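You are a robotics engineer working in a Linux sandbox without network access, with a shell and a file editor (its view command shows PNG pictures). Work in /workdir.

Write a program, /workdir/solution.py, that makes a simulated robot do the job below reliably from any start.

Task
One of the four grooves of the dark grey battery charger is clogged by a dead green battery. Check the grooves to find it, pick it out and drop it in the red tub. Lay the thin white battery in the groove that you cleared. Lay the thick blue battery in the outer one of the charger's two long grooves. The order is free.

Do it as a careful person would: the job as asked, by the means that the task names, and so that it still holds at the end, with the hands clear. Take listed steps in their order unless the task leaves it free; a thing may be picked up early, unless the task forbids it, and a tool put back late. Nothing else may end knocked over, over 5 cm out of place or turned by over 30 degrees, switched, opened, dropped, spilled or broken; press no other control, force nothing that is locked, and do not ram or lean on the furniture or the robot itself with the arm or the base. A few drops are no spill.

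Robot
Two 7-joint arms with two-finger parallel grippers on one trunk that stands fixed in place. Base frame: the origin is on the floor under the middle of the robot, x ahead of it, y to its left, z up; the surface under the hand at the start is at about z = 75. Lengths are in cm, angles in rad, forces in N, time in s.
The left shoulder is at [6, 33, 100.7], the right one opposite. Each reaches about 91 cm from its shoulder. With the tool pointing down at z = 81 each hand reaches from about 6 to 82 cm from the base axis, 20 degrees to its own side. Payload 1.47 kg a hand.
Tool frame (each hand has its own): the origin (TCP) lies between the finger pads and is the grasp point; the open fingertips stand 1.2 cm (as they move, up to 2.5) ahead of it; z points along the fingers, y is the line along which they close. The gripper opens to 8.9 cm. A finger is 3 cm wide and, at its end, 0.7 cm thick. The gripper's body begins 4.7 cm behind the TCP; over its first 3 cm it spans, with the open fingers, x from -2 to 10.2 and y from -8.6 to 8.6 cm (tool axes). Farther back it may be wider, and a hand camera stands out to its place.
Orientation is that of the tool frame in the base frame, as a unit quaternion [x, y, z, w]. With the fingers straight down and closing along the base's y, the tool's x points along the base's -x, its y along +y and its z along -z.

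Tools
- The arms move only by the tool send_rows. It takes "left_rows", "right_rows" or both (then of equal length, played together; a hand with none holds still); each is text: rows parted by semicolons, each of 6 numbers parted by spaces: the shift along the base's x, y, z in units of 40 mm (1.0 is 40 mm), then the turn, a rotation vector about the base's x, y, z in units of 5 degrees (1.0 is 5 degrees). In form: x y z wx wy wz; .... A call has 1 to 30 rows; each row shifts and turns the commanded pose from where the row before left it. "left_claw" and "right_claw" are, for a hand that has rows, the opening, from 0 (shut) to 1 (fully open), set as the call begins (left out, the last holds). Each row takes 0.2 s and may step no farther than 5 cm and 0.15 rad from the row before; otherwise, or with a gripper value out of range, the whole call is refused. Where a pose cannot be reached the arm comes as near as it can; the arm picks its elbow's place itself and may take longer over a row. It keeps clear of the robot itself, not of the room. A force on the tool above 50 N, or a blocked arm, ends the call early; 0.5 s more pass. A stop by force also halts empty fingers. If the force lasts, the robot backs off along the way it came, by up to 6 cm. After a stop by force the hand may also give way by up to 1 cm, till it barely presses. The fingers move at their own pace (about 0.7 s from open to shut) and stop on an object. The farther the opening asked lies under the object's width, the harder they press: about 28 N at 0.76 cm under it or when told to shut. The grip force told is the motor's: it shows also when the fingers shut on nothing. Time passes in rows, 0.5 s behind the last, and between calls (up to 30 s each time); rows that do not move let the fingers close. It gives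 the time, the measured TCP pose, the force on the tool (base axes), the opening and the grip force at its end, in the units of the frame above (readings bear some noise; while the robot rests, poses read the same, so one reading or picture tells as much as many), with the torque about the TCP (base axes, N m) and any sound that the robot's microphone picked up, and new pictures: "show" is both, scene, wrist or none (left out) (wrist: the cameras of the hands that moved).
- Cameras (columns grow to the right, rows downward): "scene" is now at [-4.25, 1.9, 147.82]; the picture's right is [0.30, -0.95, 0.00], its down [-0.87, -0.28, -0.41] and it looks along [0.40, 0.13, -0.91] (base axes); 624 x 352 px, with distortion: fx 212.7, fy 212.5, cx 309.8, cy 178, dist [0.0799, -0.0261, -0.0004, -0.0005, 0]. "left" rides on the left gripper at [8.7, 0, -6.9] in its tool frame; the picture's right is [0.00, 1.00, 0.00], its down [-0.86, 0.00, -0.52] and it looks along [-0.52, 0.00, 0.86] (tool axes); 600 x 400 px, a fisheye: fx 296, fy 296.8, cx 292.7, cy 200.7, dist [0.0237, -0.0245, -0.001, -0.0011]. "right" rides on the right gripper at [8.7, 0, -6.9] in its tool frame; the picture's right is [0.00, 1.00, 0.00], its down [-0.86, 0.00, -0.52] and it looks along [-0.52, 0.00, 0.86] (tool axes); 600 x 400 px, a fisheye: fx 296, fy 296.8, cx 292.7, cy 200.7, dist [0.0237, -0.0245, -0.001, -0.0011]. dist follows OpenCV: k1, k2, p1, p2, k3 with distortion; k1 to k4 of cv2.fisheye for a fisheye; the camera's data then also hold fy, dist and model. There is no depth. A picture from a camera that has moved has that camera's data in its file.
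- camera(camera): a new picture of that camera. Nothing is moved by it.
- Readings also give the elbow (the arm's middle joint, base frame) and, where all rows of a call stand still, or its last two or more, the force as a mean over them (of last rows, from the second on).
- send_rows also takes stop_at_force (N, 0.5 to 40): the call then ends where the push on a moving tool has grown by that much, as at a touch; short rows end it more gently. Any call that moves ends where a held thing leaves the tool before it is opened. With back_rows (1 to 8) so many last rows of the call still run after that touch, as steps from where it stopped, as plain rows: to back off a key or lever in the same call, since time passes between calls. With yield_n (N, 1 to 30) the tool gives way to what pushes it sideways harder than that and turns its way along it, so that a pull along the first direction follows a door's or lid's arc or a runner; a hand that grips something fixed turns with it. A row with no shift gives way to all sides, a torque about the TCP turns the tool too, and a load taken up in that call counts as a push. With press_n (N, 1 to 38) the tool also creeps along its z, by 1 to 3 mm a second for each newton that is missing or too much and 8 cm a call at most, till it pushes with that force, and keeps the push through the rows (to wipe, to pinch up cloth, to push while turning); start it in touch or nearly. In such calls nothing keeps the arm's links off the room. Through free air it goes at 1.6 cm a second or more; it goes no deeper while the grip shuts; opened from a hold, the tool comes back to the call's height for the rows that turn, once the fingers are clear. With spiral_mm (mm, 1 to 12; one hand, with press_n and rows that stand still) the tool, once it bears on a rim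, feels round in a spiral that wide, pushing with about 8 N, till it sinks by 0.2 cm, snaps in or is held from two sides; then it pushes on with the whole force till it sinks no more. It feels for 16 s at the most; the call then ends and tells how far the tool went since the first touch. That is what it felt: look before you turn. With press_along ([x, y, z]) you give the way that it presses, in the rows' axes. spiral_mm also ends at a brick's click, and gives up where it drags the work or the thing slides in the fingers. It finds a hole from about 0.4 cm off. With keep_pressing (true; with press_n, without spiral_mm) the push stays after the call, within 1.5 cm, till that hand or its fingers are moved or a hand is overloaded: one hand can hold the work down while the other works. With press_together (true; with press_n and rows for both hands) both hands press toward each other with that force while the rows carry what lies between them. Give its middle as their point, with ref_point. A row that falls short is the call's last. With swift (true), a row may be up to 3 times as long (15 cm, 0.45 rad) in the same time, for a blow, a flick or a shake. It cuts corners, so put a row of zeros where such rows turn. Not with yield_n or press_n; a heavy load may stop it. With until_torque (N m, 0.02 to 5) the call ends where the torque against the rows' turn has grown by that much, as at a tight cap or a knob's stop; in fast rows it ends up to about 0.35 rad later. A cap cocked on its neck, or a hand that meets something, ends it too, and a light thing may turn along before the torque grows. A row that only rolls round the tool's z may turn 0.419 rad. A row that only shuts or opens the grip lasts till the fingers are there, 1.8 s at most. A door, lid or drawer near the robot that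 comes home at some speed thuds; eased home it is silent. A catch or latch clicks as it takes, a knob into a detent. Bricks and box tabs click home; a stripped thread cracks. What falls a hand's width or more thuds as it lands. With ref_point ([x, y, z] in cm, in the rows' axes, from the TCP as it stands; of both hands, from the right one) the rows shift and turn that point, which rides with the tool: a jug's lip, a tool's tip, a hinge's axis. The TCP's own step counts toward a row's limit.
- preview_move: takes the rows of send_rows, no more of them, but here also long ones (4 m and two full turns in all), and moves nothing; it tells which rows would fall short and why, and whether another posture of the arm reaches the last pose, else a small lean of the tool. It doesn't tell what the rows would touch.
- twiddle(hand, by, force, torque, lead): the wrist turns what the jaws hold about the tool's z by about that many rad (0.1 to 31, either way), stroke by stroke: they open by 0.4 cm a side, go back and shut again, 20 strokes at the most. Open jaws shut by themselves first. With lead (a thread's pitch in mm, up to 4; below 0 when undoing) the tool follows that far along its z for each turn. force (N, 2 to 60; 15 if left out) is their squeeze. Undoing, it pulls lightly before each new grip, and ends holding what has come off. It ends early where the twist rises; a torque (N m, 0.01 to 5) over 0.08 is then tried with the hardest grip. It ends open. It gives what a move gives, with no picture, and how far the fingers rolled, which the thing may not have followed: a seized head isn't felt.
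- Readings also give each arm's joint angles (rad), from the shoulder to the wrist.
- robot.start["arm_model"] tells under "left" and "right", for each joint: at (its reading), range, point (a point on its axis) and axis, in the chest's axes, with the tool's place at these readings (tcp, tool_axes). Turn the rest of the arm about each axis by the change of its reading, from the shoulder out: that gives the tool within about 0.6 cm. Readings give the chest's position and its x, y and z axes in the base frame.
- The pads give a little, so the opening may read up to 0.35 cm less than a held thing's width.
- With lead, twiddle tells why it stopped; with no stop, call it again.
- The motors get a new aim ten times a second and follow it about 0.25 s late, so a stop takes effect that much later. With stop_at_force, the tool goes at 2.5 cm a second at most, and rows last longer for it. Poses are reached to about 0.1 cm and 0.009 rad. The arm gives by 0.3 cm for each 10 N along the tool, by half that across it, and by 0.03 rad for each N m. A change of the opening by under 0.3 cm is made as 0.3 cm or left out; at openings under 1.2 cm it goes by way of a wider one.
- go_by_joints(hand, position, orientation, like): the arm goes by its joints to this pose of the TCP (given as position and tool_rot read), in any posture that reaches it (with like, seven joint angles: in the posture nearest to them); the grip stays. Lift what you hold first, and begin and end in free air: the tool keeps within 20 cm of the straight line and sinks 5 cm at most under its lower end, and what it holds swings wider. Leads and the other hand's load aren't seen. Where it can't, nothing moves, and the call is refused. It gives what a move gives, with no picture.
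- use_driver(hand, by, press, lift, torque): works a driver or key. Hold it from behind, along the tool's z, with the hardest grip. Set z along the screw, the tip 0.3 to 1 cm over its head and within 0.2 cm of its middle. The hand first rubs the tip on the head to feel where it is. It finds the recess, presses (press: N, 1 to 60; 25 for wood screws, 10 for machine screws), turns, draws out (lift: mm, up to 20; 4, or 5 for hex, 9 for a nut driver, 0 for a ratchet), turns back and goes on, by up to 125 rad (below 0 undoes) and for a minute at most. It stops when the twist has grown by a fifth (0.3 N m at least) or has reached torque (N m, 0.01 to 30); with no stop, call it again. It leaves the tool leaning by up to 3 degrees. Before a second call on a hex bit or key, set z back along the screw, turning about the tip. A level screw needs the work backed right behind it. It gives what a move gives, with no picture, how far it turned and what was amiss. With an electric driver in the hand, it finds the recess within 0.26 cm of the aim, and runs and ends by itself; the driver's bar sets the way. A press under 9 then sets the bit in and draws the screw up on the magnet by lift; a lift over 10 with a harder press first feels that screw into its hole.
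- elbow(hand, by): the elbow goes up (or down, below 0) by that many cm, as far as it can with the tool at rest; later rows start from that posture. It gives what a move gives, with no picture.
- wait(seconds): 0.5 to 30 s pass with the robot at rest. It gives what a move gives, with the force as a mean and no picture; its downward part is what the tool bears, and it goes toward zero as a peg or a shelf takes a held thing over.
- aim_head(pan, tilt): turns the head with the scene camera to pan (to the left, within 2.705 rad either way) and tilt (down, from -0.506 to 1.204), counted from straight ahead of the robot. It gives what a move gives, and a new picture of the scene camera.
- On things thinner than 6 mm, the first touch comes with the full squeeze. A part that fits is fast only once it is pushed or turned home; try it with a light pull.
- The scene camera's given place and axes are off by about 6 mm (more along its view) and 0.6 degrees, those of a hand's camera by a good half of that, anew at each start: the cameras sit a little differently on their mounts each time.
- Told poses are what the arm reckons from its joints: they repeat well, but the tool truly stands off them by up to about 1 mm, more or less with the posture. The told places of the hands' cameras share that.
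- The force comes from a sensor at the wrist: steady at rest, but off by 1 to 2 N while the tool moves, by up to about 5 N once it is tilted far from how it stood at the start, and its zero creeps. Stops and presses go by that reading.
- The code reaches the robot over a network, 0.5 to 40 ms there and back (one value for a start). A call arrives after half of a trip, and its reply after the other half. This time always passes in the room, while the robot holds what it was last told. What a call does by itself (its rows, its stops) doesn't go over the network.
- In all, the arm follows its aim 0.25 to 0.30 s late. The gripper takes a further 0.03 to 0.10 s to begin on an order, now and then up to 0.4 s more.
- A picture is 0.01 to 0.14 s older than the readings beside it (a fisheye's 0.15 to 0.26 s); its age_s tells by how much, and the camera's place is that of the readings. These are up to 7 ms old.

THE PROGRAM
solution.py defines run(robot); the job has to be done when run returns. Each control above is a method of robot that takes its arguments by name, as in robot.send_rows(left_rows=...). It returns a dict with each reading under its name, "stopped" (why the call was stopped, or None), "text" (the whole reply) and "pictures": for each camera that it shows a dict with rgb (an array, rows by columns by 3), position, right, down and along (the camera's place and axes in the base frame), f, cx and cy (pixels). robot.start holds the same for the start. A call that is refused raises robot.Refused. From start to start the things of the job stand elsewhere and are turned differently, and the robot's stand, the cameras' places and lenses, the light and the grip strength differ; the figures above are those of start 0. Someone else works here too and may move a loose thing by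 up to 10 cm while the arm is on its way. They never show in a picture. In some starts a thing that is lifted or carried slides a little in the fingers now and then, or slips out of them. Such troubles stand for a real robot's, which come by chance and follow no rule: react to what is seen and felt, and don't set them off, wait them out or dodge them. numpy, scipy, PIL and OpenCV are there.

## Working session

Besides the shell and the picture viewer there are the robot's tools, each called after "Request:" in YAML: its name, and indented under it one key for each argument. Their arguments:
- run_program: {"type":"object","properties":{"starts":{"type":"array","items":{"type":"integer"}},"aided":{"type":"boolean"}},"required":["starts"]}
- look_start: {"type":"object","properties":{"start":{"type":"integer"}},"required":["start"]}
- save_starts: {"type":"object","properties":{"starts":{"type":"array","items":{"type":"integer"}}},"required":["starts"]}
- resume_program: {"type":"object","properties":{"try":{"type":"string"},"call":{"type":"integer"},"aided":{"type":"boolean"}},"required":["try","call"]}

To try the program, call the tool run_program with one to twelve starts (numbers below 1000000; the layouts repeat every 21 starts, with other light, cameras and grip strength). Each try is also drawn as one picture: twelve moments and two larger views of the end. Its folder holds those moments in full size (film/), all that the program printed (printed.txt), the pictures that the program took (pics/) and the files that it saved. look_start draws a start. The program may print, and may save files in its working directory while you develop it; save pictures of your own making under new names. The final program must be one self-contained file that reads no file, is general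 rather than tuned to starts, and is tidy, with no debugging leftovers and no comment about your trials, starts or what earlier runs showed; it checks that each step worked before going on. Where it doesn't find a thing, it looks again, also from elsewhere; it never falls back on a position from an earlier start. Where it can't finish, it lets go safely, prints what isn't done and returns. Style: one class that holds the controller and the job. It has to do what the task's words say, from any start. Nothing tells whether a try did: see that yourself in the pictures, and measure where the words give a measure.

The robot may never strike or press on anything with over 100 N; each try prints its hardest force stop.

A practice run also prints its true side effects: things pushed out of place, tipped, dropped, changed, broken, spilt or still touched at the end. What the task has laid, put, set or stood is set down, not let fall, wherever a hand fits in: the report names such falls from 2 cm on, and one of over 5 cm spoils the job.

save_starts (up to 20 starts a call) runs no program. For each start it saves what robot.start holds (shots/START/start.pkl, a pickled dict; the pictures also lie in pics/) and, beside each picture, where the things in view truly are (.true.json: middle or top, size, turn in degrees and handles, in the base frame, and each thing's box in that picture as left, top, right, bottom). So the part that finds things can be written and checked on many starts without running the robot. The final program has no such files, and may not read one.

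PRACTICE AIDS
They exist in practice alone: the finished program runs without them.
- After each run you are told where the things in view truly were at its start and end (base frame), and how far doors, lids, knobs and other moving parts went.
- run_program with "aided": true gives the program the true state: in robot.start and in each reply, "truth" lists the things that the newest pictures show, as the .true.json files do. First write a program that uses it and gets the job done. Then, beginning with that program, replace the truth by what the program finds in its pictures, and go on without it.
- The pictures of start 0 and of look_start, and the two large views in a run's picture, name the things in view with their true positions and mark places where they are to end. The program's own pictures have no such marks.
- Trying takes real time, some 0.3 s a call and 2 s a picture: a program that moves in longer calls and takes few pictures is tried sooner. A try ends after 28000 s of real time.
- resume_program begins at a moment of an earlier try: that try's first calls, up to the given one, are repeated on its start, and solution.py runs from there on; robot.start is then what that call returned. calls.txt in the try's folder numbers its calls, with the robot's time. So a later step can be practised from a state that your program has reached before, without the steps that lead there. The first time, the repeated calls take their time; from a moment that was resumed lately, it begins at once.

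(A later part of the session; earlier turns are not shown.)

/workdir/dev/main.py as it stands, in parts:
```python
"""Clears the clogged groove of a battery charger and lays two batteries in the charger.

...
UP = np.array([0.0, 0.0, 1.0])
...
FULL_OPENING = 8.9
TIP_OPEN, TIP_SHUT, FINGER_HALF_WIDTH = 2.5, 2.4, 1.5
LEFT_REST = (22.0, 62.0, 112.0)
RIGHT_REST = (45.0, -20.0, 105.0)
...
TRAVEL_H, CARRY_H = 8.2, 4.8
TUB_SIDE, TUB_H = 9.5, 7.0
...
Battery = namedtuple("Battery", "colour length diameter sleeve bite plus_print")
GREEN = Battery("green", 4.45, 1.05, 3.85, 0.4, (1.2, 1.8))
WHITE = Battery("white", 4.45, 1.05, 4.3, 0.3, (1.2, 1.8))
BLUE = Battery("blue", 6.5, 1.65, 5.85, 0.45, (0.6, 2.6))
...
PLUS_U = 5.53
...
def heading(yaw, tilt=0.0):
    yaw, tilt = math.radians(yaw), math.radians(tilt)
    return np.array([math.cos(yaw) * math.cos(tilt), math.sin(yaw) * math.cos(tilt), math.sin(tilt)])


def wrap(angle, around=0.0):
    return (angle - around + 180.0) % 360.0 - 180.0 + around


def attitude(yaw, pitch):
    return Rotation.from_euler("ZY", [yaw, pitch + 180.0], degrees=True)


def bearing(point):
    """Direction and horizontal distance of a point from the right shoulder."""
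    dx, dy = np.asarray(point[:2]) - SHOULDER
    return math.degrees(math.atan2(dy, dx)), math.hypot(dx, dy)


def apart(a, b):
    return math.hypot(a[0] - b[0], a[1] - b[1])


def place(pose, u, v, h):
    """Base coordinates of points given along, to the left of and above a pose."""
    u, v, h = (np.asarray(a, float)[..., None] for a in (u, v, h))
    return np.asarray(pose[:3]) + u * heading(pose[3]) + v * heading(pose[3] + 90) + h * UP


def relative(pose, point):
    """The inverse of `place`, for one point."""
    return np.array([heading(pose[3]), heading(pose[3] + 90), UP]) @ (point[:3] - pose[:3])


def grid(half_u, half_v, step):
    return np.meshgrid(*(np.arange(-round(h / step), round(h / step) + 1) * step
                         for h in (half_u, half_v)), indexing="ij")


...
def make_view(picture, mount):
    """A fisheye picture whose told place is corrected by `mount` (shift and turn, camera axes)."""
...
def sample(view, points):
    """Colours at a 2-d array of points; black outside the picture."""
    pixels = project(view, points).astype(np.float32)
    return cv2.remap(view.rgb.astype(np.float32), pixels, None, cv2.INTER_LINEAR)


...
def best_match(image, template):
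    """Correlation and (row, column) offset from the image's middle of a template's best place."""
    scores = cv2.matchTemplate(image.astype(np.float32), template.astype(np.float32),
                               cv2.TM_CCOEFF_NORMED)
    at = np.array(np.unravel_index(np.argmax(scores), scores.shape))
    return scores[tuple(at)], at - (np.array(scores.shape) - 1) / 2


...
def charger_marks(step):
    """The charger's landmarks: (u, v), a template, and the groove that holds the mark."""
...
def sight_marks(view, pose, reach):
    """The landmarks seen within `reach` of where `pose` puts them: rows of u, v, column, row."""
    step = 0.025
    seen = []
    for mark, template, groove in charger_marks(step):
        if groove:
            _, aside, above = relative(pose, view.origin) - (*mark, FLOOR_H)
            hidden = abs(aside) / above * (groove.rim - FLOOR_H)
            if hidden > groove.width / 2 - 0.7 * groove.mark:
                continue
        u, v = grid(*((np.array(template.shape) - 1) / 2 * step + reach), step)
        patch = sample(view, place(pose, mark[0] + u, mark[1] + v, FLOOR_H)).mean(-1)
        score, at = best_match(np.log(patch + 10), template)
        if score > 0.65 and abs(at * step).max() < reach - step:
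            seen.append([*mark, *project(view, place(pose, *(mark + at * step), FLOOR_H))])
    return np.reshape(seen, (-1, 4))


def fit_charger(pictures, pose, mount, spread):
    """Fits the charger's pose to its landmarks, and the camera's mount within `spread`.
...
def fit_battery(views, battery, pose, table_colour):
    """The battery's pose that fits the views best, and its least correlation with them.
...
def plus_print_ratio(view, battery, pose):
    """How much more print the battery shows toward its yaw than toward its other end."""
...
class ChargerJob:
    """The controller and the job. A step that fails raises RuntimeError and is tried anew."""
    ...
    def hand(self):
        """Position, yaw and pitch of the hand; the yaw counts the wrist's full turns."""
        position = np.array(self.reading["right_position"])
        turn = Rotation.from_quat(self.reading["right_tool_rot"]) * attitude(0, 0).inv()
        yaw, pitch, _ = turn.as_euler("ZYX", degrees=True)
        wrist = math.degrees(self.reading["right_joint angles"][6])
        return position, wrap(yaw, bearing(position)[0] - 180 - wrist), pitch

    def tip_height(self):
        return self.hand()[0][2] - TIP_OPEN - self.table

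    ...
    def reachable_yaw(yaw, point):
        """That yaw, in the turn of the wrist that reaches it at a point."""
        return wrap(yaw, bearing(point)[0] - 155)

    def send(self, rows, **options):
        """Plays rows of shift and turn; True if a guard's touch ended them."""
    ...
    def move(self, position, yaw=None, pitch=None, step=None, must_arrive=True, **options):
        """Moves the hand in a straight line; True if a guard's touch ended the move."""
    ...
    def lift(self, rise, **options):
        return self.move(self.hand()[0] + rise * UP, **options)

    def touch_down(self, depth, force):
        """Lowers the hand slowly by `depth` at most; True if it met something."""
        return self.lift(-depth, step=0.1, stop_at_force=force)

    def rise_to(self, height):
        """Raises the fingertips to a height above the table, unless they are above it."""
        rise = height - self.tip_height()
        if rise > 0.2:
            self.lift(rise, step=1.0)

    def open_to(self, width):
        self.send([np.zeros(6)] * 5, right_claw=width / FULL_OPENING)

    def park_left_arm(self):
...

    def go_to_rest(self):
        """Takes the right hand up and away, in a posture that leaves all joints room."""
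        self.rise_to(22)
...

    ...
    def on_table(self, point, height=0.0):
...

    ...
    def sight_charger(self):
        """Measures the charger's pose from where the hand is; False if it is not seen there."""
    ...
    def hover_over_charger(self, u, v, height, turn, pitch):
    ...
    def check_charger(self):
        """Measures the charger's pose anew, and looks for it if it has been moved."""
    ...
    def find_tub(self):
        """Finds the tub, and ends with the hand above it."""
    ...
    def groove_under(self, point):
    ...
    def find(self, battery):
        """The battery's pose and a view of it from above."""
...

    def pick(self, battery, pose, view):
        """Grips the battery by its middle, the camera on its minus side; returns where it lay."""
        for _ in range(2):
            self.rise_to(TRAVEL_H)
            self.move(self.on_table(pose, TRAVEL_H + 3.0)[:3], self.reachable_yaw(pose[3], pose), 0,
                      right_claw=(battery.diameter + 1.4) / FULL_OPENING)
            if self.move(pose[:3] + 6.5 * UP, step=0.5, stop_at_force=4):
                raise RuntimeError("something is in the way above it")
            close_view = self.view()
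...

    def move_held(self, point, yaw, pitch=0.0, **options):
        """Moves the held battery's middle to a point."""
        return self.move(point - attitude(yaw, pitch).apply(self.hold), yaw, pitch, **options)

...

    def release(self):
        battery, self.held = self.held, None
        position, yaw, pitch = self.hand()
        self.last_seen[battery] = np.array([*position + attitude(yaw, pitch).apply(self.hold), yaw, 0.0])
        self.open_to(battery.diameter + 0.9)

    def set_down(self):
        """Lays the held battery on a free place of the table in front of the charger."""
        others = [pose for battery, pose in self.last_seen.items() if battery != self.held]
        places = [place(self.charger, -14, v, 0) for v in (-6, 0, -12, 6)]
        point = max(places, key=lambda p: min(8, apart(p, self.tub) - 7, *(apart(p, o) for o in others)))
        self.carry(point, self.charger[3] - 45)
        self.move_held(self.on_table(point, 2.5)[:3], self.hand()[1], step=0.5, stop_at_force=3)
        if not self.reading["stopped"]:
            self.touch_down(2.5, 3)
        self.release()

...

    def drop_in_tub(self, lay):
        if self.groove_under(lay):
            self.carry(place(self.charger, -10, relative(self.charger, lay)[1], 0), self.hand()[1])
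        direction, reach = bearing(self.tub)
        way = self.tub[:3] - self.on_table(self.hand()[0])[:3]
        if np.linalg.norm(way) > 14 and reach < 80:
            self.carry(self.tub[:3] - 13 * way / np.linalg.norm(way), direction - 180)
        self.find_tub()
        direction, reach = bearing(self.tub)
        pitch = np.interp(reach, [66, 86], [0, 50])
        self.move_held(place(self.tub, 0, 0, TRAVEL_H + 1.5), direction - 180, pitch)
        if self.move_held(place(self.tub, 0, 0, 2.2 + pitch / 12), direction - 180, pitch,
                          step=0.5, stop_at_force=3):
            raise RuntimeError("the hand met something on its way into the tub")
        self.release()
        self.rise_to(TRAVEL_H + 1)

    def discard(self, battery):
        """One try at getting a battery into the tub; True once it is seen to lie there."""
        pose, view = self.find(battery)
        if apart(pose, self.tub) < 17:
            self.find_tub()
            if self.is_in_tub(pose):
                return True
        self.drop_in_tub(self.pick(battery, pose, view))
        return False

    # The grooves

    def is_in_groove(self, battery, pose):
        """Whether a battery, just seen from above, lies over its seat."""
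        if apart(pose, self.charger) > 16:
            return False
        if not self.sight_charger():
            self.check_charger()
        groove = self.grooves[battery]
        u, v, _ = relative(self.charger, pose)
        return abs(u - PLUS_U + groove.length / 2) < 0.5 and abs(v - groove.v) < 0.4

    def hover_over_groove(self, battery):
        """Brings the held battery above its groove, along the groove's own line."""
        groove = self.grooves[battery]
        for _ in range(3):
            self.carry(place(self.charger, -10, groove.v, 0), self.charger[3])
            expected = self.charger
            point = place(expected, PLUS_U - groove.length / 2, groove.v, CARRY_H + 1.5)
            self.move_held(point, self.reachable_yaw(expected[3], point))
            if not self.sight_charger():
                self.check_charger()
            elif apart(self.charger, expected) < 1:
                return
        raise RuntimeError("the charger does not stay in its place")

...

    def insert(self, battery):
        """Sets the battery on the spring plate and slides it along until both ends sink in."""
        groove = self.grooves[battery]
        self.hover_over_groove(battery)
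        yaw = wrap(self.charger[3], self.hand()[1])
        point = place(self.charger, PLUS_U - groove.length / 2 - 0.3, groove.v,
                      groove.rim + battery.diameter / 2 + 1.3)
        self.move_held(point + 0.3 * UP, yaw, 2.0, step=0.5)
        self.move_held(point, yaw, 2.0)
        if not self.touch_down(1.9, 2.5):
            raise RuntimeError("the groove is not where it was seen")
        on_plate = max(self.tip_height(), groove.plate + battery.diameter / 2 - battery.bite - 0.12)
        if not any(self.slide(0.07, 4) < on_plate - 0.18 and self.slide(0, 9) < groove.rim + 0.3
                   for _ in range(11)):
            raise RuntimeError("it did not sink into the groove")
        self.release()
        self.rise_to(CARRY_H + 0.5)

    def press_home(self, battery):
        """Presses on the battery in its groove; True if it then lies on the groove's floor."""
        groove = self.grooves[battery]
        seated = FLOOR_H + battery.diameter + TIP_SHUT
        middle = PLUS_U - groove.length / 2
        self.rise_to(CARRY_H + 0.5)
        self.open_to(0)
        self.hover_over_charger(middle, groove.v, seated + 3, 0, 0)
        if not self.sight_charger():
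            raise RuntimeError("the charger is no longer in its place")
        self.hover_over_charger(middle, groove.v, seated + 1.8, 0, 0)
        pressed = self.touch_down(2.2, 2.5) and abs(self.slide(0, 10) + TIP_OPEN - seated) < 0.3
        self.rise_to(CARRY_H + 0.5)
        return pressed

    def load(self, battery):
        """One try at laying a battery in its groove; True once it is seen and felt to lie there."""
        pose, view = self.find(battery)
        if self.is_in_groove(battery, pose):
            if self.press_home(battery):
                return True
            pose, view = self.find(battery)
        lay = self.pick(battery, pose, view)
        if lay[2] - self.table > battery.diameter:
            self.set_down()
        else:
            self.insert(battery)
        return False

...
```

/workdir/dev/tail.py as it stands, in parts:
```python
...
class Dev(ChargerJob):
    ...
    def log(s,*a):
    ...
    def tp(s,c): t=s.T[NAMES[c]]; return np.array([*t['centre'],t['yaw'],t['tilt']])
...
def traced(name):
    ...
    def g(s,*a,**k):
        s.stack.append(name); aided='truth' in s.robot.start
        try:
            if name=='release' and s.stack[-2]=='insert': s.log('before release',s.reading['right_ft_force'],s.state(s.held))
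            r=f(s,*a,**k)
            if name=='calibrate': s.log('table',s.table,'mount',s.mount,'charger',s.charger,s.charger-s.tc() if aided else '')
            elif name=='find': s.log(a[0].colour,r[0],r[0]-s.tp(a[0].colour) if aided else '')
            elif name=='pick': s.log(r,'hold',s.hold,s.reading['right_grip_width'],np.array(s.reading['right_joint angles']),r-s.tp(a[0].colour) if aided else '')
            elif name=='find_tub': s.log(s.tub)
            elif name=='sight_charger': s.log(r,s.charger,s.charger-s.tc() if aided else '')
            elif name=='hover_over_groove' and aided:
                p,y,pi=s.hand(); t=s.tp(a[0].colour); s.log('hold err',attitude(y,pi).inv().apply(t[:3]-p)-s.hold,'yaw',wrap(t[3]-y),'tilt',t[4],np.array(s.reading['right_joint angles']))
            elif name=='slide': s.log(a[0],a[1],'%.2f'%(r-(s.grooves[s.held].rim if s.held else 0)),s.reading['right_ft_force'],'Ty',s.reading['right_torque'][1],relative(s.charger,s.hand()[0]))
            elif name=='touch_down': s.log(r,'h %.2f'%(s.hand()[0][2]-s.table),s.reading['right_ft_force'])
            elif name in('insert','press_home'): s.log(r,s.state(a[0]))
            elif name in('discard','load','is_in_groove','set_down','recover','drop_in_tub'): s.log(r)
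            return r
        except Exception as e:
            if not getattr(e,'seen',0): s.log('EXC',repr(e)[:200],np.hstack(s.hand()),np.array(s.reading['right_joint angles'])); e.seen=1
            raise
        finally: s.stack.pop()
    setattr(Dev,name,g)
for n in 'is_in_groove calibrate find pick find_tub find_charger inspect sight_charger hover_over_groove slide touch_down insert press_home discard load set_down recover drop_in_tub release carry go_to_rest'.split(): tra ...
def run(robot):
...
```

```bash
cd /workdir && sed -n '/load\/find white/,$p' runs/016_start10/log.txt | grep -v "slide 0.07" | head -62 | cut -c1-200
```

```text
  96.0 load/find white [ 52.53 -16.68  75.53 256.39   0.  ] [  0.03   0.02   0.03 360.39   0.  ]
  96.0 is_in_groove/sight_charger False [ 62.02 -10.81  75.01  -3.12] [ 0.02 -0.01  0.01 -0.12]
  98.9 is_in_groove/sight_charger True [ 62.01 -10.81  75.01  -3.2 ] [ 0.01 -0.01  0.01 -0.2 ]
  98.9 load/is_in_groove False
 121.2 load/pick [ 52.53 -16.68  75.53 256.28   0.  ] hold [-0.04 -0.    2.17] 1.05 [ 0.03  0.3   0.31  2.14 -0.14  0.71 -0.89] [  0.03   0.02   0.03 360.28   0.  ]
 127.3 hover_over_groove/sight_charger True [ 62.09 -10.75  75.01  -3.26] [ 0.09  0.05  0.01 -0.26]
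 127.3 insert/hover_over_groove hold err [-0.12  0.04  0.04] yaw 0.20726825253947823 tilt 1.0 [-0.12  0.67  0.5   1.57 -0.37  0.99 -2.6 ]
 133.7 insert/touch_down True h 5.43 [0.0, 0.4, 0.8]
 138.4 insert/slide 0 9 -0.02 [-4.0, -1.0, 9.5] Ty -0.07 [ 3.2  -5.65  5.01]
 138.4 insert/release before release [-4.0, -1.0, 9.5] true uvh [ 3.3  -5.64  2.8 ] yaw 0 tilt 2.0 spr [0.19] chg [ 62.  -10.8  75.   -3. ]
 143.3 load/insert None true uvh [ 3.4  -5.63  2.8 ] yaw -1 tilt 14.0 spr [] chg [ 62.  -10.8  75.   -3. ]
 143.3 load False
 150.2 load/find white [ 64.99 -16.54  77.73  -3.86   0.  ] [ -0.11   0.06  -0.07   0.14 -14.  ]
 150.2 is_in_groove/sight_charger True [ 62.02 -10.81  75.01  -3.02] [ 0.02 -0.01  0.01 -0.02]
 150.2 load/is_in_groove True
 157.9 press_home/sight_charger False [ 62.02 -10.81  75.01  -3.02] [ 0.02 -0.01  0.01 -0.02]
 157.9 load/press_home EXC RuntimeError('the charger is no longer in its place') [ 64.98 -16.74  83.24  -3.09   0.  ] [-0.14  0.69  0.53  1.56 -0.39  1.   -2.59]
 165.7 recover None
 168.9 load/find white [ 65.03 -16.59  77.73  -4.04   0.  ] [ -0.07   0.01  -0.07  -0.04 -14.  ]
 168.9 is_in_groove/sight_charger True [ 62.04 -10.82  75.01  -2.83] [ 0.04 -0.02  0.01  0.17]
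 168.9 load/is_in_groove True
 176.3 press_home/sight_charger False [ 62.04 -10.82  75.01  -2.83] [ 0.04 -0.02  0.01  0.17]
 176.3 load/press_home EXC RuntimeError('the charger is no longer in its place') [ 65.03 -16.64  83.2   -2.64   0.34] [-0.18  0.71  0.59  1.55 -0.44  1.02 -2.57]
 184.1 recover None
 187.2 load/find white [ 65.02 -16.58  77.73  -3.82   0.  ] [ -0.08   0.02  -0.07   0.18 -14.  ]
 187.2 is_in_groove/sight_charger True [ 62.05 -10.82  75.01  -2.94] [ 0.05 -0.02  0.01  0.06]
 187.2 load/is_in_groove True
 194.6 press_home/sight_charger True [ 62.12 -10.78  75.01  -3.14] [ 0.12  0.02  0.01 -0.14]
 199.7 press_home/touch_down True h 5.73 [-0.4, 0.3, 0.8]
 201.2 press_home/slide 0 10 3.11 [-2.7, -1.0, 9.5] Ty 0.13 [ 3.32 -5.62  5.61]
 203.9 load/press_home False true uvh [ 3.4  -5.63  2.8 ] yaw -1 tilt 14.0 spr [] chg [ 62.  -10.8  75.   -3. ]
 210.9 load/find white [ 65.04 -16.59  77.73  -4.21   0.  ] [ -0.06   0.01  -0.07  -0.21 -14.  ]
 228.5 load/pick [ 65.   -16.57  77.81  -4.49 -13.38] hold [-0.03 -0.    2.43] 1.05 [-0.17  0.71  0.57  1.57 -0.44  0.99 -2.53] [ -0.1    0.03   0.01  -0.49 -27.38]
 239.0 set_down/touch_down True h 3.42 [-0.3, 0.4, 0.4]
 240.8 load/set_down None
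 240.8 load False
 246.3 load/find white [ 47.98 -15.91  75.53 -48.48   0.  ] [ 0.08  0.09  0.03 -0.48  0.  ]
 246.3 is_in_groove/sight_charger True [ 62.09 -10.86  75.01  -3.32] [ 0.09 -0.06  0.01 -0.32]
 246.3 load/is_in_groove False
 263.1 load/pick [ 47.98 -15.93  75.53 -48.47   0.  ] hold [ 0.03 -0.    2.2 ] 1.05 [-0.21  0.22  0.6   2.29 -0.19  0.69 -1.77] [ 0.08  0.07  0.03 -0.47  0.  ]
 264.1 hover_over_groove/carry EXC RuntimeError('it slipped out of the fingers') [ 49.65 -16.02  82.05 -29.18  -0.19] [-0.25  0.27  0.63  2.23 -0.24  0.7  -2.09]
 271.5 recover None
 273.8 load/find white [ 48.63 -15.39  75.53 -53.21   0.  ] [  0.03   0.11   0.03  -0.21 -18.  ]
 273.8 is_in_groove/sight_charger True [ 62.06 -10.84  75.01  -3.27] [ 0.06 -0.04  0.01 -0.27]
 273.8 load/is_in_groove False
 290.0 load/pick [ 48.64 -15.41  75.53 -53.2    0.  ] hold [0.02 0.   2.28] 1.05 [ 0.21  0.2   0.18  2.26 -0.06  0.69 -1.78] [  0.04   0.09   0.03  -0.2  -18.  ]
 294.7 hover_over_groove/sight_charger False [ 62.06 -10.84  75.01  -3.27] [ 0.06 -0.04  0.01 -0.27]
 301.8 insert/hover_over_groove EXC RuntimeError('it slipped out of the fingers') [  59.36  -11.15   88.02 -176.45    9.87] [ 0.68  0.35 -0.29  1.91  0.07  0.73  0.3 ]
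 307.7 recover None
 358.2 load/find white [  82.21   -0.23   75.53 -152.75    0.  ] [  -0.09   -0.03    0.03 -180.75 -111.  ]
 358.2 load/is_in_groove False
 363.5 load/pick EXC RuntimeError('the arm cannot reach its place') [  78.59   -1.83   86.18 -154.68   17.13] [ 0.42  1.26 -0.09  0.45  0.11  1.13 -0.07]
 369.3 recover/go_to_rest EXC RuntimeError('the arm cannot reach its place') [  77.89   -2.15   92.44 -154.66   17.5 ] [ 0.4   1.19 -0.01  0.41  0.03  1.24 -0.04]
 369.3 recover None
 371.0 load/find white [  82.26   -0.24   75.53 -152.65    0.  ] [  -0.04   -0.04    0.03 -180.65 -111.  ]
 371.0 load/is_in_groove False
 376.1 load/pick EXC RuntimeError('the arm cannot reach its place') [  78.63   -1.8    86.21 -154.89   17.22] [ 0.4   1.25  0.01  0.47  0.01  1.12 -0.04]
 382.1 recover/go_to_rest EXC RuntimeError('the arm cannot reach its place') [  77.83   -2.12   92.2  -154.7    17.23] [ 0.41  1.2  -0.01  0.4   0.01  1.25 -0.04]
 382.1 recover None
 383.8 load/find white [  82.23   -0.28   75.53 -152.6     0.  ] [  -0.07   -0.08    0.03 -180.6  -111.  ]
 383.8 load/is_in_groove False
 389.4 load/pick EXC RuntimeError('the arm cannot reach its place') [  78.56   -1.84   86.25 -154.76   16.97] [ 0.4   1.27  0.03  0.43 -0.02  1.15 -0.03]
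```

```bash
cd /workdir && cat > dev/t_marks.py <<'EOF'
import sys,pickle,glob,numpy as np,cv2
sys.path.insert(0,'dev'); import importlib; M=importlib.import_module('main')
def scores(view,pose,reach=0.3):
    step=0.025; out=[]
    for mark,template,groove in M.charger_marks(step):
        u,v=M.grid(*((np.array(template.shape)-1)/2*step+reach),step)
        patch=M.sample(view,M.place(pose,mark[0]+u,mark[1]+v,M.FLOOR_H)).mean(-1)
        out.append(M.best_match(np.log(patch+10),template)[0])
    return np.array(out)
if __name__=='__main__':
  for f in sorted(glob.glob(sys.argv[1])):
    d=pickle.load(open(f,'rb')); v=M.make_view(d['pic'],d['mount'])
    p,_,n=M.fit_charger([d['pic']],d['charger'],d['mount'],0)
    if n<int(sys.argv[2]): print(f,n,np.round(M.relative(d['charger'],v.origin),1),np.round(scores(v,d['charger']),2))
EOF
python3 dev/t_marks.py 'runs/01[56]_*/*sight_charger.pkl' 6 | cut -c1-170; ls runs/01[56]_*/*sight_charger.pkl | wc -l
```

```text
runs/015_start10/16_sight_charger.pkl 3 [-9.  -6.  20.6] [0.83 0.   0.   0.   0.   0.   0.74 0.   0.77 0.  ]
runs/015_start10/20_sight_charger.pkl 3 [-8.9 -6.1 20.6] [0.84 0.   0.   0.   0.   0.   0.74 0.   0.79 0.  ]
runs/015_start10/24_sight_charger.pkl 3 [-9.  -5.9 20.6] [0.86 0.   0.   0.   0.   0.   0.74 0.   0.8  0.  ]
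runs/015_start10/28_sight_charger.pkl 3 [-9.  -6.2 20.6] [0.85 0.   0.   0.   0.   0.   0.76 0.   0.81 0.  ]
runs/015_start10/32_sight_charger.pkl 3 [-8.9 -6.  20.5] [0.84 0.   0.   0.   0.   0.   0.77 0.   0.79 0.  ]
runs/015_start10/36_sight_charger.pkl 3 [-8.8 -6.1 20.7] [0.87 0.   0.   0.   0.   0.   0.74 0.   0.77 0.  ]
runs/015_start10/40_sight_charger.pkl 3 [-8.9 -6.1 20.6] [0.85 0.   0.   0.   0.   0.   0.75 0.   0.78 0.  ]
runs/015_start10/44_sight_charger.pkl 3 [-8.9 -6.  20.6] [0.84 0.   0.   0.   0.   0.   0.76 0.   0.76 0.  ]
runs/015_start10/48_sight_charger.pkl 3 [-8.8 -6.1 20.5] [0.85 0.   0.   0.   0.   0.   0.79 0.   0.8  0.  ]
runs/015_start10/52_sight_charger.pkl 3 [-8.9 -6.1 20.5] [0.85 0.   0.   0.   0.   0.   0.75 0.   0.78 0.  ]
runs/015_start10/58_sight_charger.pkl 5 [-6.4  5.7 14.6] [0.45 0.73 0.85 0.55 0.32 0.54 0.81 0.83 0.9  0.86]
runs/015_start10/63_sight_charger.pkl 5 [-6.5  5.8 15.3] [0.58 0.78 0.87 0.55 0.33 0.45 0.83 0.87 0.93 0.87]
runs/015_start15/25_sight_charger.pkl 5 [-5.3 -5.7 15.7] [0.46 0.92 0.8  0.78 0.64 0.68 0.72 0.68 0.76 0.71]
runs/015_start15/30_sight_charger.pkl 5 [-5.3 -5.7 15.5] [0.4  0.92 0.81 0.75 0.62 0.66 0.74 0.71 0.78 0.74]
runs/015_start8/23_sight_charger.pkl 5 [-5.4 -5.6 15.4] [0.48 0.93 0.83 0.79 0.68 0.7  0.75 0.85 0.75 0.85]
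runs/015_start8/28_sight_charger.pkl 5 [-5.4 -5.7 15.2] [0.49 0.91 0.81 0.78 0.67 0.68 0.77 0.85 0.77 0.85]
runs/015_start8/33_sight_charger.pkl 4 [-6.5  5.8 15.4] [0.13 0.81 0.88 0.58 0.34 0.6  0.77 0.92 0.9  0.93]
runs/015_start8/38_sight_charger.pkl 5 [-6.3  5.9 15.7] [0.16 0.81 0.88 0.68 0.36 0.54 0.77 0.94 0.91 0.94]
runs/015_start9/22_sight_charger.pkl 5 [-5.3 -5.5 15.2] [0.52 0.87 0.82 0.84 0.7  0.74 0.7  0.79 0.77 0.82]
runs/015_start9/27_sight_charger.pkl 5 [-5.4 -5.5 15.2] [0.43 0.88 0.84 0.79 0.73 0.77 0.72 0.77 0.81 0.79]
runs/016_start10/16_sight_charger.pkl 3 [-9.1 -6.1 20.6] [0.83 0.   0.   0.   0.   0.   0.76 0.   0.79 0.  ]
runs/016_start10/19_sight_charger.pkl 4 [-5.3 -5.8 15. ] [0.46 0.9  0.76 0.73 0.59 0.66 0.73 0.57 0.74 0.69]
runs/016_start10/24_sight_charger.pkl 3 [-5.3 -5.8 14.8] [0.39 0.9  0.78 0.76 0.64 0.59 0.71 0.57 0.77 0.6 ]
runs/016_start10/26_sight_charger.pkl 5 [ 3.5 -5.5 20.5] [0.38 0.89 0.88 0.91 0.79 0.88 0.72 0.67 0.58 0.65]
runs/016_start10/27_sight_charger.pkl 3 [-5.2 -5.8 14.8] [0.36 0.87 0.81 0.73 0.62 0.61 0.74 0.55 0.78 0.65]
runs/016_start10/29_sight_charger.pkl 4 [ 3.5 -5.4 20.6] [0.36 0.91 0.89 0.91 0.79 0.88 0.52 0.61 0.56 0.7 ]
runs/016_start10/30_sight_charger.pkl 4 [-5.1 -5.9 14.7] [0.3  0.9  0.78 0.74 0.55 0.62 0.75 0.56 0.76 0.68]
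runs/016_start10/35_sight_charger.pkl 4 [-13.9  -5.9  20.6] [0.83 0.82 0.   0.27 0.   0.   0.78 0.   0.83 0.  ]
runs/016_start10/38_sight_charger.pkl 4 [-12.   -5.7  20.6] [0.84 0.85 0.   0.   0.   0.   0.79 0.   0.82 0.  ]
runs/016_start10/40_sight_charger.pkl 3 [-5.2 -5.8 15.1] [0.34 0.89 0.79 0.75 0.65 0.66 0.72 0.59 0.78 0.57]
runs/016_start10/62_sight_charger.pkl 4 [-6.3  5.6 14.8] [0.48 0.77 0.83 0.53 0.34 0.56 0.77 0.88 0.88 0.85]
runs/016_start10/67_sight_charger.pkl 5 [-6.1  5.8 15.3] [0.55 0.74 0.86 0.59 0.47 0.48 0.78 0.83 0.93 0.85]
runs/016_start11/23_sight_charger.pkl 5 [-5.3 -6.2 15.2] [0.5  0.93 0.84 0.84 0.65 0.65 0.77 0.83 0.77 0.84]
runs/016_start11/28_sight_charger.pkl 5 [-5.3 -6.2 15. ] [0.44 0.91 0.82 0.82 0.62 0.64 0.78 0.82 0.78 0.85]
runs/016_start13/18_sight_charger.pkl 5 [-5.1 -5.8 15.5] [0.51 0.9  0.82 0.82 0.68 0.7  0.73 0.81 0.73 0.81]
runs/016_start13/23_sight_charger.pkl 5 [-5.  -5.8 15.3] [0.47 0.91 0.83 0.82 0.65 0.67 0.73 0.78 0.75 0.8 ]
runs/016_start14/21_sight_charger.pkl 4 [-13.7  -6.5  21.3] [0.83 0.82 0.   0.02 0.   0.   0.82 0.   0.85 0.  ]
runs/016_start14/28_sight_charger.pkl 5 [-5.3 -5.5 15.5] [0.33 0.89 0.76 0.78 0.64 0.7  0.76 0.87 0.8  0.89]
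runs/016_start16/27_sight_charger.pkl 5 [-5.4 -5.4 15.1] [0.44 0.88 0.82 0.79 0.71 0.74 0.74 0.84 0.78 0.91]
runs/016_start16/32_sight_charger.pkl 5 [-6.5  6.2 15.2] [0.14 0.78 0.87 0.58 0.26 0.67 0.78 0.91 0.89 0.93]
runs/016_start16/37_sight_charger.pkl 5 [-6.5  6.3 15.7] [0.14 0.79 0.87 0.64 0.15 0.71 0.81 0.92 0.88 0.94]
runs/016_start7/18_sight_charger.pkl 5 [-5.6 -5.9 15.6] [0.51 0.9  0.82 0.75 0.68 0.67 0.74 0.84 0.74 0.86]
runs/016_start7/22_sight_charger.pkl 5 [ 3.6 -5.8 21.3] [ 0.42  0.92  0.91  0.93  0.83  0.91  0.2   0.89 -0.04  0.92]
runs/016_start7/23_sight_charger.pkl 5 [-5.5 -5.9 15.3] [0.43 0.91 0.79 0.77 0.62 0.7  0.72 0.86 0.76 0.88]
87
```

```bash
cd /workdir && cat > dev/t_fp.py <<'EOF'
import sys,pickle,glob,numpy as np,re
from multiprocessing import Pool
src=open('dev/main.py').read()
def mod(th):
    g={}; exec(src.replace('if score > 0.65 and','if score > %f and'%th),g); return g
G={th:mod(th) for th in (0.5,0.57,0.65)}
def job(f):
    d=pickle.load(open(f,'rb')); rng=np.random.default_rng(len(f)+int(f.split('/')[-1][:2]))
    t=[x for x in d['truth'] if x['name']=='battery charger']
    if not t: return None
    t=t[0]; tp=np.array([*t['centre'][:2],75,t['yaw']+90])
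    out=[]
    shifts=[(r*np.cos(a),r*np.sin(a),0,rng.uniform(-10,10)) for r,a in zip(rng.uniform(3,10,3),rng.uniform(0,7,3))]
    for th,g in G.items():
        p,_,n=g['fit_charger']([d['pic']],d['charger'],d['mount'],0)
        fp=[]
        for s in shifts:
            try:
                q,_,m=g['fit_charger']([d['pic']],d['charger']+s,d['mount'],0)
                fp.append(m if np.hypot(*(q-tp)[:2])>0.5 else 0)
            except Exception as e: fp.append(-1)
        out.append((n,*(p-tp)[[0,1,3]],*fp))
    return out
if __name__=='__main__':
    R=np.array([r for r in Pool(4).map(job,sorted(glob.glob('runs/01[56]_*/*sight_charger.pkl'))) if r])
    for i,th in enumerate(G):
        r=R[:,i]; ok=r[:,0]>=4
        print(th,'n',np.bincount(r[:,0].astype(int)),'rms',np.round(np.sqrt((r[ok,1:4]**2).mean(0)),3),'max',np.round(abs(r[ok,1:4]).max(0),2),'fp',np.bincount(r[:,4:].astype(int).ravel()+1))
EOF
nproc; time python3 dev/t_fp.py
```

```text
2
0.5 n [ 0  0  0 11  5 19 16 23  2  0 11] rms [0.072 0.108 0.2  ] max [0.26 0.26 0.54] fp [  0  63 117  57  18   5   1]
0.57 n [ 0  0  0 11  7 22 13 22  1  0 11] rms [0.072 0.107 0.2  ] max [0.26 0.26 0.54] fp [  0 102 110  28  21]
0.65 n [ 0  0  0 14  8 22 15 17  0  0 11] rms [0.067 0.109 0.181] max [0.24 0.24 0.44] fp [  0 148  83  24   6]
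real	1m14.912s
user	2m21.008s
sys	0m5.865s
```

```bash
cd /workdir && cat > dev/exp4.py <<'EOF'

def run(robot):
    j=ChargerJob(robot); j.park_left_arm(); j.go_to_rest(); j.open_to(1.7); out=[]
    for pitch,w in ((0,1.7),(5,1.7),(10,1.7),(20,1.7),(30,1.7),(45,1.7),(-10,1.7),(0,0),(0,4.4),(0,5.6),(0,6.5),(0,7.7)):
        j.move([42,-3,80.5],-140,pitch,right_claw=w/8.9); j.touch_down(3,2.5) or j.touch_down(2,2.5)
        p,y,pi=j.hand(); out.append((round(pi,1),w,round(p[2]-75,2))); j.lift(2)
    print([tuple(map(float,o)) for o in out])
EOF
cat dev/main.py dev/exp4.py > solution.py
```

```text
(no output)
```

Request:
run_program:
  starts: [0]
  aided: true

```text
start 0: the program ran to its end; ended at 127 s after 45 calls; force stops 0; side effects: none; picture: runs/017_start0/film.png
truly, at the start (base frame, cm): alkaline AAA battery middle [60.0, -12.0, 78.1], turned 2.0 degrees; tub for used batteries top [26.8, 35.6, 75.2], turned 158.0 degrees; rechargeable AAA battery middle [39.5, -19.1, 75.5], turned 112.0 degrees; charger's right small bay top [59.9, -11.7, 76.8], turned -93.0 degrees; lithium battery middle [32.0, 2.1, 75.8], turned -119.0 degrees; charger's left big bay top [59.5, -0.2, 76.8], turned -93.0 degrees; battery spring middle [54.9, 10.6, 77.7], slid to -0.0 (shut 0.0, open 0.3); battery tester middle [56.0, 8.8, 76.7], turned -86.0 degrees; battery spring middle [56.1, -4.1, 77.7], slid to -0.0 (shut 0.0, open 0.3); battery charger middle [57.0, -5.8, 76.7], turned -93.0 degrees; tray for rechargeables middle [60.0, -25.0, 75.7], turned -94.0 degrees; tub for used batteries middle [26.8, 35.6, 78.5], turned 158.0 degrees; eraser middle [71.0, 9.5, 75.6], turned -65.0 degrees; tray for lithium batteries middle [70.5, -24.0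, 75.9], turned -87.0 degrees
truly, at the end (base frame, cm): alkaline AAA battery middle [60.0, -12.0, 78.1], turned 2.0 degrees; tub for used batteries top [26.8, 35.6, 75.2], turned 158.0 degrees; rechargeable AAA battery middle [39.5, -19.1, 75.5], turned 112.0 degrees; charger's right small bay top [59.9, -11.7, 76.8], turned -93.0 degrees; lithium battery middle [32.0, 2.1, 75.8], turned -119.0 degrees; charger's left big bay top [59.5, -0.2, 76.8], turned -93.0 degrees; battery spring middle [56.1, -4.1, 77.7], slid to -0.0 (shut 0.0, open 0.3); battery spring middle [56.3, -0.1, 77.7], slid to -0.0 (shut 0.0, open 0.3); battery charger middle [57.0, -5.8, 76.7], turned -93.0 degrees; battery spring middle [57.9, -8.1, 77.4], slid to -0.0 (shut 0.0, open 0.3); battery spring middle [57.8, -11.6, 77.4], slid to -0.0 (shut 0.0, open 0.3); battery tester middle [56.0, 8.8, 76.7], turned -86.0 degrees; tray for rechargeables middle [60.0, -25.0, 75.7], turned -94.0 degrees; eraser middle [71.0, 9.5, 75.6], turned -65.0 degrees; battery charger cord middle [76.4, -3.9, 75.8]; tray for lithium batteries middle [70.5, -24.0, 75.9], turned -87.0 degrees
truly, parts that move: battery spring slides from 0 (shut) to 3 (open) mm: -0 at the start, -0 to -0 on the way, -0 at the end
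[(0.2, 1.7, 2.51), (4.8, 1.7, 2.62), (10.0, 1.7, 2.74), (20.3, 1.7, 2.87), (29.7, 1.7, 2.92), (45.1, 1.7, 2.81), (-10.0, 1.7, 2.73), (0.0, 0.0, 2.44), (0.2, 4.4, 2.38), (0.0, 5.6, 2.19), (0.1, 6.5, 1.97), (-0.1, 7.7, 1.67)]
```

```bash
cd /workdir && cat > dev/t_roll.py <<'EOF'
import sys,pickle,glob,numpy as np,cv2
sys.path.insert(0,'dev'); import main as M
N={'rechargeable AAA battery':M.WHITE,'lithium battery':M.BLUE}
tiles=[]
for f in sys.argv[2:]:
    d=pickle.load(open(f,'rb')); v=M.make_view(d['pic'],d['mount'])
    best=None
    for t in d['truth']:
        if t['name'] in N and 'yaw' in t:
            c=np.array(t['centre']); q=(c-v.origin)@v.axes; a=np.arccos(q[2]/np.linalg.norm(q))
            if best is None or a<best[0]: best=(a,t)
    t=best[1]; b=N[t['name']]; pose=np.array([*t['centre'],t['yaw'],0.])
    u,w=M.grid(4,1.5,0.02); im=M.sample(v,M.place(pose,u,w,0.2)).transpose(1,0,2)
    im=np.clip(im*230/np.percentile(im,99.5),0,255).astype(np.uint8).copy()
    cv2.putText(im,'%s r%.0f q%.2f'%(f.split('/')[-1][:8],t['tilt'],M.plus_print_ratio(v,b,pose)),(3,14),0,0.5,(255,255,0),1); tiles.append(im)
while len(tiles)%3: tiles.append(tiles[0]*0)
cv2.imwrite(sys.argv[1],np.vstack([np.hstack(tiles[i:i+3]) for i in range(0,len(tiles),3)])[...,::-1])
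EOF
ls runs/016_start10/*{inspect,pick}.pkl | xargs -n1 basename | tr '\n' ' '; cd runs/016_start10; cd ../..; python3 dev/t_roll.py dev/roll.png runs/016_start10/{15_inspect,18_pick,37_inspect,39_pick}.pkl $(ls runs/016_start10/5*_inspect.pkl | head -2) $(ls runs/015_start8/*_pick.pkl | tail -2) $(ls runs/016_start14/*_pick.pkl | tail -1)
```

```text
09_inspect.pkl 10_pick.pkl 12_inspect.pkl 15_inspect.pkl 18_pick.pkl 22_inspect.pkl 25_inspect.pkl 28_inspect.pkl 32_inspect.pkl 33_pick.pkl 34_inspect.pkl 36_pick.pkl 37_inspect.pkl 39_pick.pkl 41_inspect.pkl 42_inspect.pkl 43_inspect.pkl 45_inspect.pkl 46_inspect.pkl 47_inspect.pkl 49_inspect.pkl 51_inspect.pkl 53_inspect.pkl 55_inspect.pkl 56_inspect.pkl 57_inspect.pkl 58_inspect.pkl 60_inspect.pkl 61_pick.pkl 65_inspect.pkl 
```

View /workdir/dev/roll.png

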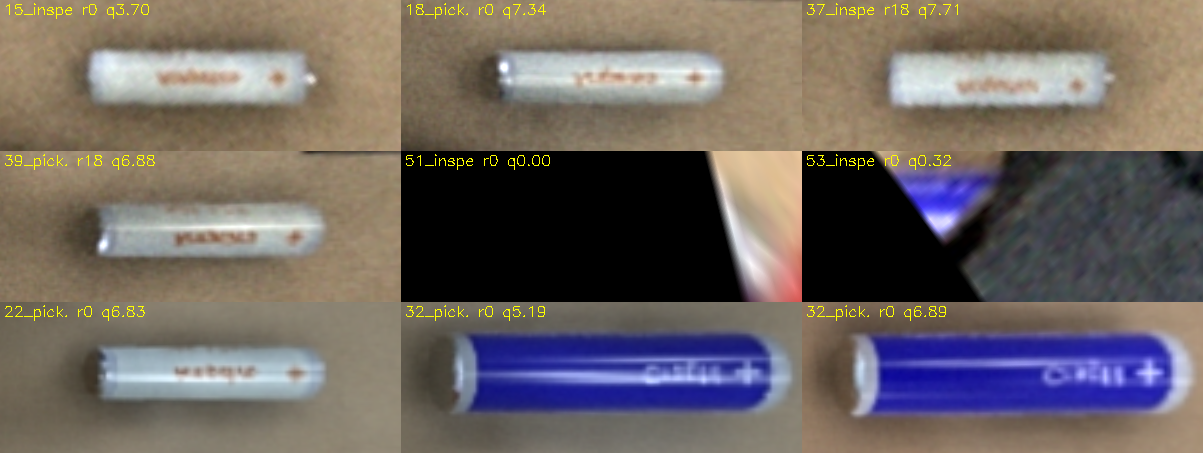

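```bash
cd /workdir && python3 dev/t_roll.py dev/roll.png runs/016_start10/{55,56,60}_inspect.pkl $(for s in 015_start8 015_start9 016_start7; do ls runs/$s/*_inspect.pkl | tail -4 | head -1; done) $(for s in 015_start8 015_start9 016_start7; do ls runs/$s/*_inspect.pkl | tail -2 | head -1; done); grep -c . runs/016_start10/log.txt
```

```text
105
```

View /workdir/dev/roll.png

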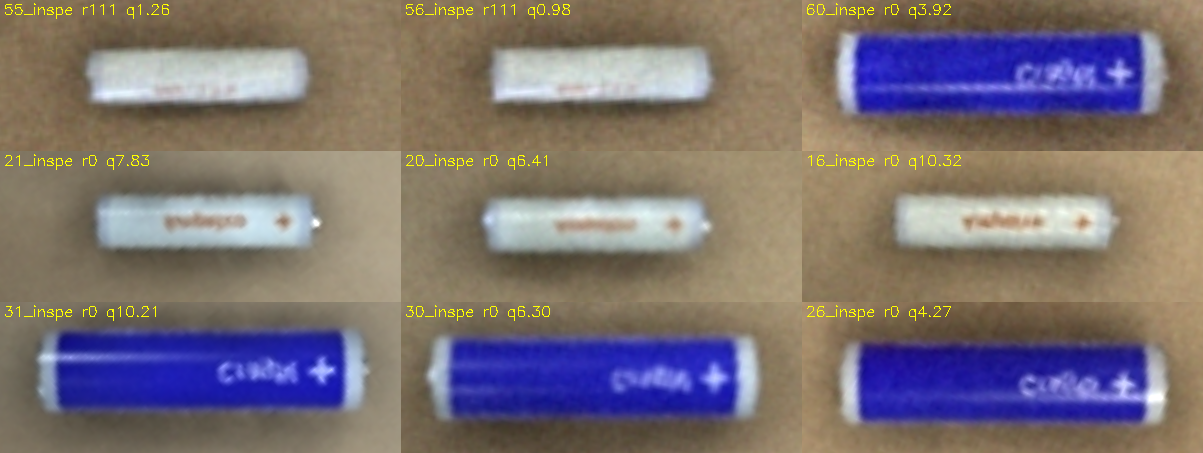

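```bash
cd /workdir && python3 - <<'EOF'
s=open('dev/main.py').read()
def rep(a,b):
    global s
    assert s.count(a)==1,(s.count(a),a)
    s=s.replace(a,b)
def between(a,b,new):
    global s
    i=s.index(a); j=s.index(b,i); s=s[:i]+new+s[j:]
rep("if score > 0.65 and","if score > 0.57 and")
rep("TIP_OPEN, TIP_SHUT, FINGER_HALF_WIDTH = 2.5, 2.4, 1.5\n","TIP_OPEN, TIP_SHUT = 2.5, 2.4\n")
rep("WHITE = Battery(\"white\", 4.45, 1.05, 4.3, 0.3,","WHITE = Battery(\"white\", 4.45, 1.05, 4.3, 0.27,")
rep('''def apart(a, b):''','''def lean(point):
    """The outward pitch that the hand needs to reach a point on the table."""
    return np.interp(bearing(point)[1], [69, 85], [0, 50])


def apart(a, b):''')
between("    def pick(self, battery, pose, view):","    def move_held(",'''    def look_closely(self, battery, pose, view):
        """The battery's pose from that view and a second one, taken just above it."""
        for _ in range(2):
            self.hover_over(pose, pose[3], 0, battery.diameter + 1.4)
            if self.move(pose[:3] + 6.5 * UP, step=0.5, stop_at_force=4):
                raise RuntimeError("something is in the way above it")
            close_view = self.view()
            pose, fit = max((fit_battery([view, close_view], battery, pose + [0, 0, rise, 0, 0],
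                                         self.table_colour) for rise in (0, -1, 1, 2)),
                            key=lambda found: found[1])
            if fit < 0.7:
                raise RuntimeError("it is no longer where it was seen")
            if plus_print_ratio(close_view, battery, pose) > 0.5:
                break
            pose[3:] = pose[3] + 180, -pose[4]
        if pose[2] - self.table < battery.diameter / 2 + 0.5:
            pose[2], pose[4] = self.table + battery.diameter / 2, 0.0
        self.last_seen[battery] = pose
        return pose

    def hover_over(self, point, yaw, pitch, opening):
        self.rise_to(TRAVEL_H)
        tips = self.on_table(point, TRAVEL_H + 0.5 + pitch / 40)[:3]
        self.move(tips - attitude(yaw, pitch).apply([0, 0, TIP_OPEN]), self.reachable_yaw(yaw, point), pitch,
                  right_claw=opening / FULL_OPENING)

    def grip(self, battery, pose, turn=0, pitch=0.0, shift=0.0, margin=1.4):
        """Lowers the fingers astride the battery and shuts them; False if they find no room.

        turn: the hand's yaw against the battery's; shift: the battery's place across the pads.
        """
        span = battery.length if turn % 180 else battery.diameter
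        groove = self.groove_under(pose)
        depth = min(battery.bite, pose[2] - self.table - (groove.rim if groove else 0.0) - 0.1)
        yaw = pose[3] + turn
        tip = [shift, 0, np.interp(span, [2, 4.5, 6.5], [TIP_OPEN, 2.4, 2.0])]
        goal = pose[:3] - depth * UP - attitude(yaw, pitch).apply(tip)
        if turn or pitch:
            self.hover_over(pose, yaw, pitch, span + margin)
            if self.move(goal + 2.5 * UP, step=0.5, stop_at_force=3):
                return False
        else:
            self.move(goal + 2.5 * UP, wrap(yaw, self.hand()[1]), step=1.0,
                      right_claw=(span + margin) / FULL_OPENING)
        if self.move(goal, step=0.15, stop_at_force=3):
            self.lift(0.1)
        if self.hand()[0][2] - goal[2] > max(depth - 0.1, 0.15):
            return False
        self.open_to(0)
        if abs(self.reading["right_grip_width"] + 0.05 - span) > 0.25:
            self.open_to(min(self.reading["right_grip_width"] + 1.0, FULL_OPENING))
            raise RuntimeError("the fingers did not close on it")
        position, yaw, pitch = self.hand()
        self.held = battery
        self.hold = attitude(yaw, pitch).inv().apply(pose[:3] - position) * [1, 0, 1]
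        return True

    def pick(self, battery, pose, view):
        """Lifts the battery; True if it is held as a groove needs it: level and by its middle."""
        if lean(pose):
            turn = 90 * round((bearing(pose)[0] - 180 - pose[3]) / 90)
            ways = [dict(turn=turn, pitch=lean(pose), shift=-1.2)]
        else:
            pose = self.look_closely(battery, pose, view)
            ways = [{}, dict(margin=0.6), dict(turn=90, shift=1.1), dict(turn=90, shift=-1.1)]
        way = next((w for w in ways if self.grip(battery, pose, **w)), None)
        if way is None:
            raise RuntimeError("the fingers cannot get down beside it")
        self.rise_to(max(CARRY_H, pose[2] - self.table + 2.5) - battery.bite)
        return "turn" not in way and pose[2] - self.table < battery.diameter

''')
between("    def move_held(","    def release(",'''    def move_held(self, point, yaw=None, pitch=None, **options):
        """Moves the held battery's middle to a point."""
        _, hand_yaw, hand_pitch = self.hand()
        yaw, pitch = hand_yaw if yaw is None else yaw, hand_pitch if pitch is None else pitch
        return self.move(point - attitude(yaw, pitch).apply(self.hold), yaw, pitch, **options)

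    def carry(self, point, yaw, pitch=0.0):
        """Carries the held battery low over the table, but over the tub if that is near the way."""
        way = np.linspace(self.hand()[0], point[:3], 30)
        height = CARRY_H + pitch / 20
        if min(apart(p, self.tub) for p in way) < 11:
            height += TRAVEL_H + 1 - CARRY_H
        elif min(apart(p, self.charger) for p in way) < 10:
            height += 1
        self.rise_to(height - self.held.bite)
        self.move_held(self.on_table(point, height)[:3], self.reachable_yaw(yaw, point), pitch)

''')
rep("        self.open_to(battery.diameter + 0.9)\n","        self.open_to(self.reading[\"right_grip_width\"] + 0.9)\n")
rep('''        self.carry(point, self.charger[3] - 45)
        self.move_held(self.on_table(point, 2.5)[:3], self.hand()[1], step=0.5, stop_at_force=3)
        if not self.reading["stopped"]:
            self.touch_down(2.5, 3)
''','''        self.carry(point, *self.hand()[1:])
        if not self.move_held(self.on_table(point, 2.5)[:3], step=0.5, stop_at_force=3):
            self.touch_down(2.5, 3)
''')
rep('''            self.lift(rise, step=1.0)
''','''            self.lift(rise, step=1.0, must_arrive=False)
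''')
between("    def drop_in_tub(","    def discard(",'''    def drop_in_tub(self):
        lay = self.last_seen[self.held]
        if self.groove_under(lay):
            self.carry(place(self.charger, -10, relative(self.charger, lay)[1], 0), self.hand()[1])
        direction, reach = bearing(self.tub)
        way = self.tub[:3] - self.on_table(self.hand()[0])[:3]
        if np.linalg.norm(way) > 14 and reach < 80:
            self.carry(self.tub[:3] - 13 * way / np.linalg.norm(way), direction - 180)
        self.find_tub()
        pitch = lean(self.tub + [*3 * heading(direction), 0])
        self.move_held(place(self.tub, 0, 0, TRAVEL_H + 1.5), bearing(self.tub)[0] - 180, pitch)
        if (self.move_held(place(self.tub, 0, 0, 2.2 + pitch / 12), step=0.5, stop_at_force=3)
                and self.tip_height() > TUB_H - 2):
            raise RuntimeError("the hand met something on its way into the tub")
        self.release()
        self.rise_to(TRAVEL_H + 1)

''')
rep('''        self.drop_in_tub(self.pick(battery, pose, view))
''','''        self.pick(battery, pose, view)
        self.drop_in_tub()
''')
between("    def is_in_groove(","    def insert(",'''    def is_in_groove(self, battery, pose):
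        groove = self.grooves[battery]
        u, v, _ = relative(self.charger, pose)
        return abs(u - PLUS_U + groove.length / 2) < 0.5 and abs(v - groove.v) < 0.4

    def hover_over_groove(self, battery):
        """Brings the held battery above its groove, along the groove's own line, and takes aim."""
        groove, expected = self.grooves[battery], self.charger
        self.carry(place(expected, -10, groove.v, 0), expected[3])
        for back, rise in ((0, 1.5), (2, 3.5)):
            point = place(expected, PLUS_U - groove.length / 2 - back, groove.v, CARRY_H + rise)
            self.move_held(point, self.reachable_yaw(expected[3], point), 0)
            if self.sight_charger() and apart(self.charger, expected) < 1:
                return
        raise RuntimeError("the charger is no longer in its place")

    def slide(self, shift, force, turn=0.0, **options):
        """Slides along the grooves and pitches while pressing down; returns the fingertips' height."""
        row = np.append(shift * heading(self.charger[3]), turn * heading(self.charger[3] + 90)) / 3
        self.send([row] * 3 + [np.zeros(6)] * 2, press_n=force, **options)
        return self.tip_height()

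''')
rep('''            raise RuntimeError("it did not sink into the groove")
        self.release()
''','''            raise RuntimeError("it did not sink into the groove")
        # Dipping the minus end takes it past the plate's slanted top, which would push it out.
        self.slide(-0.05, 9, turn=-3.0, ref_point=attitude(yaw, 2.0).apply(self.hold).tolist())
        self.release()
''')
between("        self.hover_over_charger(middle, groove.v, seated + 3, 0, 0)","        self.rise_to(CARRY_H + 0.5)\n        return pressed",'''        self.hover_over_charger(middle, groove.v, seated + 3, 0, 0)
        self.hover_over_charger(middle, groove.v, seated + 1.8, 0, 0)
        pressed = self.touch_down(2.2, 2.5) and -0.35 < self.slide(0, 10) + TIP_OPEN - seated < 0.15
''')
rep('''        pose, view = self.find(battery)
        if self.is_in_groove(battery, pose):''','''        self.check_charger()
        pose, view = self.find(battery)
        if self.is_in_groove(battery, pose):''')
rep('''        lay = self.pick(battery, pose, view)
        if lay[2] - self.table > battery.diameter:
            self.set_down()
        else:
            self.insert(battery)
''','''        if self.pick(battery, pose, view):
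            self.insert(battery)
        else:
            self.set_down()
''')
open('dev/main.py','w').write(s)
t=open('dev/tail.py').read()
t=t.replace("elif name=='pick': s.log(r,'hold',s.hold,s.reading['right_grip_width'],np.array(s.reading['right_joint angles']),r-s.tp(a[0].colour) if aided else '')",
"elif name=='pick': s.log(r,s.last_seen[a[0]],'hold',s.hold,s.reading['right_grip_width'],s.last_seen[a[0]]-s.tp(a[0].colour) if aided else '')\n            elif name=='grip': s.log(r,k,'tips %.2f'%s.tip_height())")
t=t.replace("'is_in_groove calibrate","'grip is_in_groove calibrate")
open('dev/tail.py','w').write(t)
EOF
cat dev/main.py dev/tail.py > solution.py && python3 -c "import solution"
```

```text
(no output)
```

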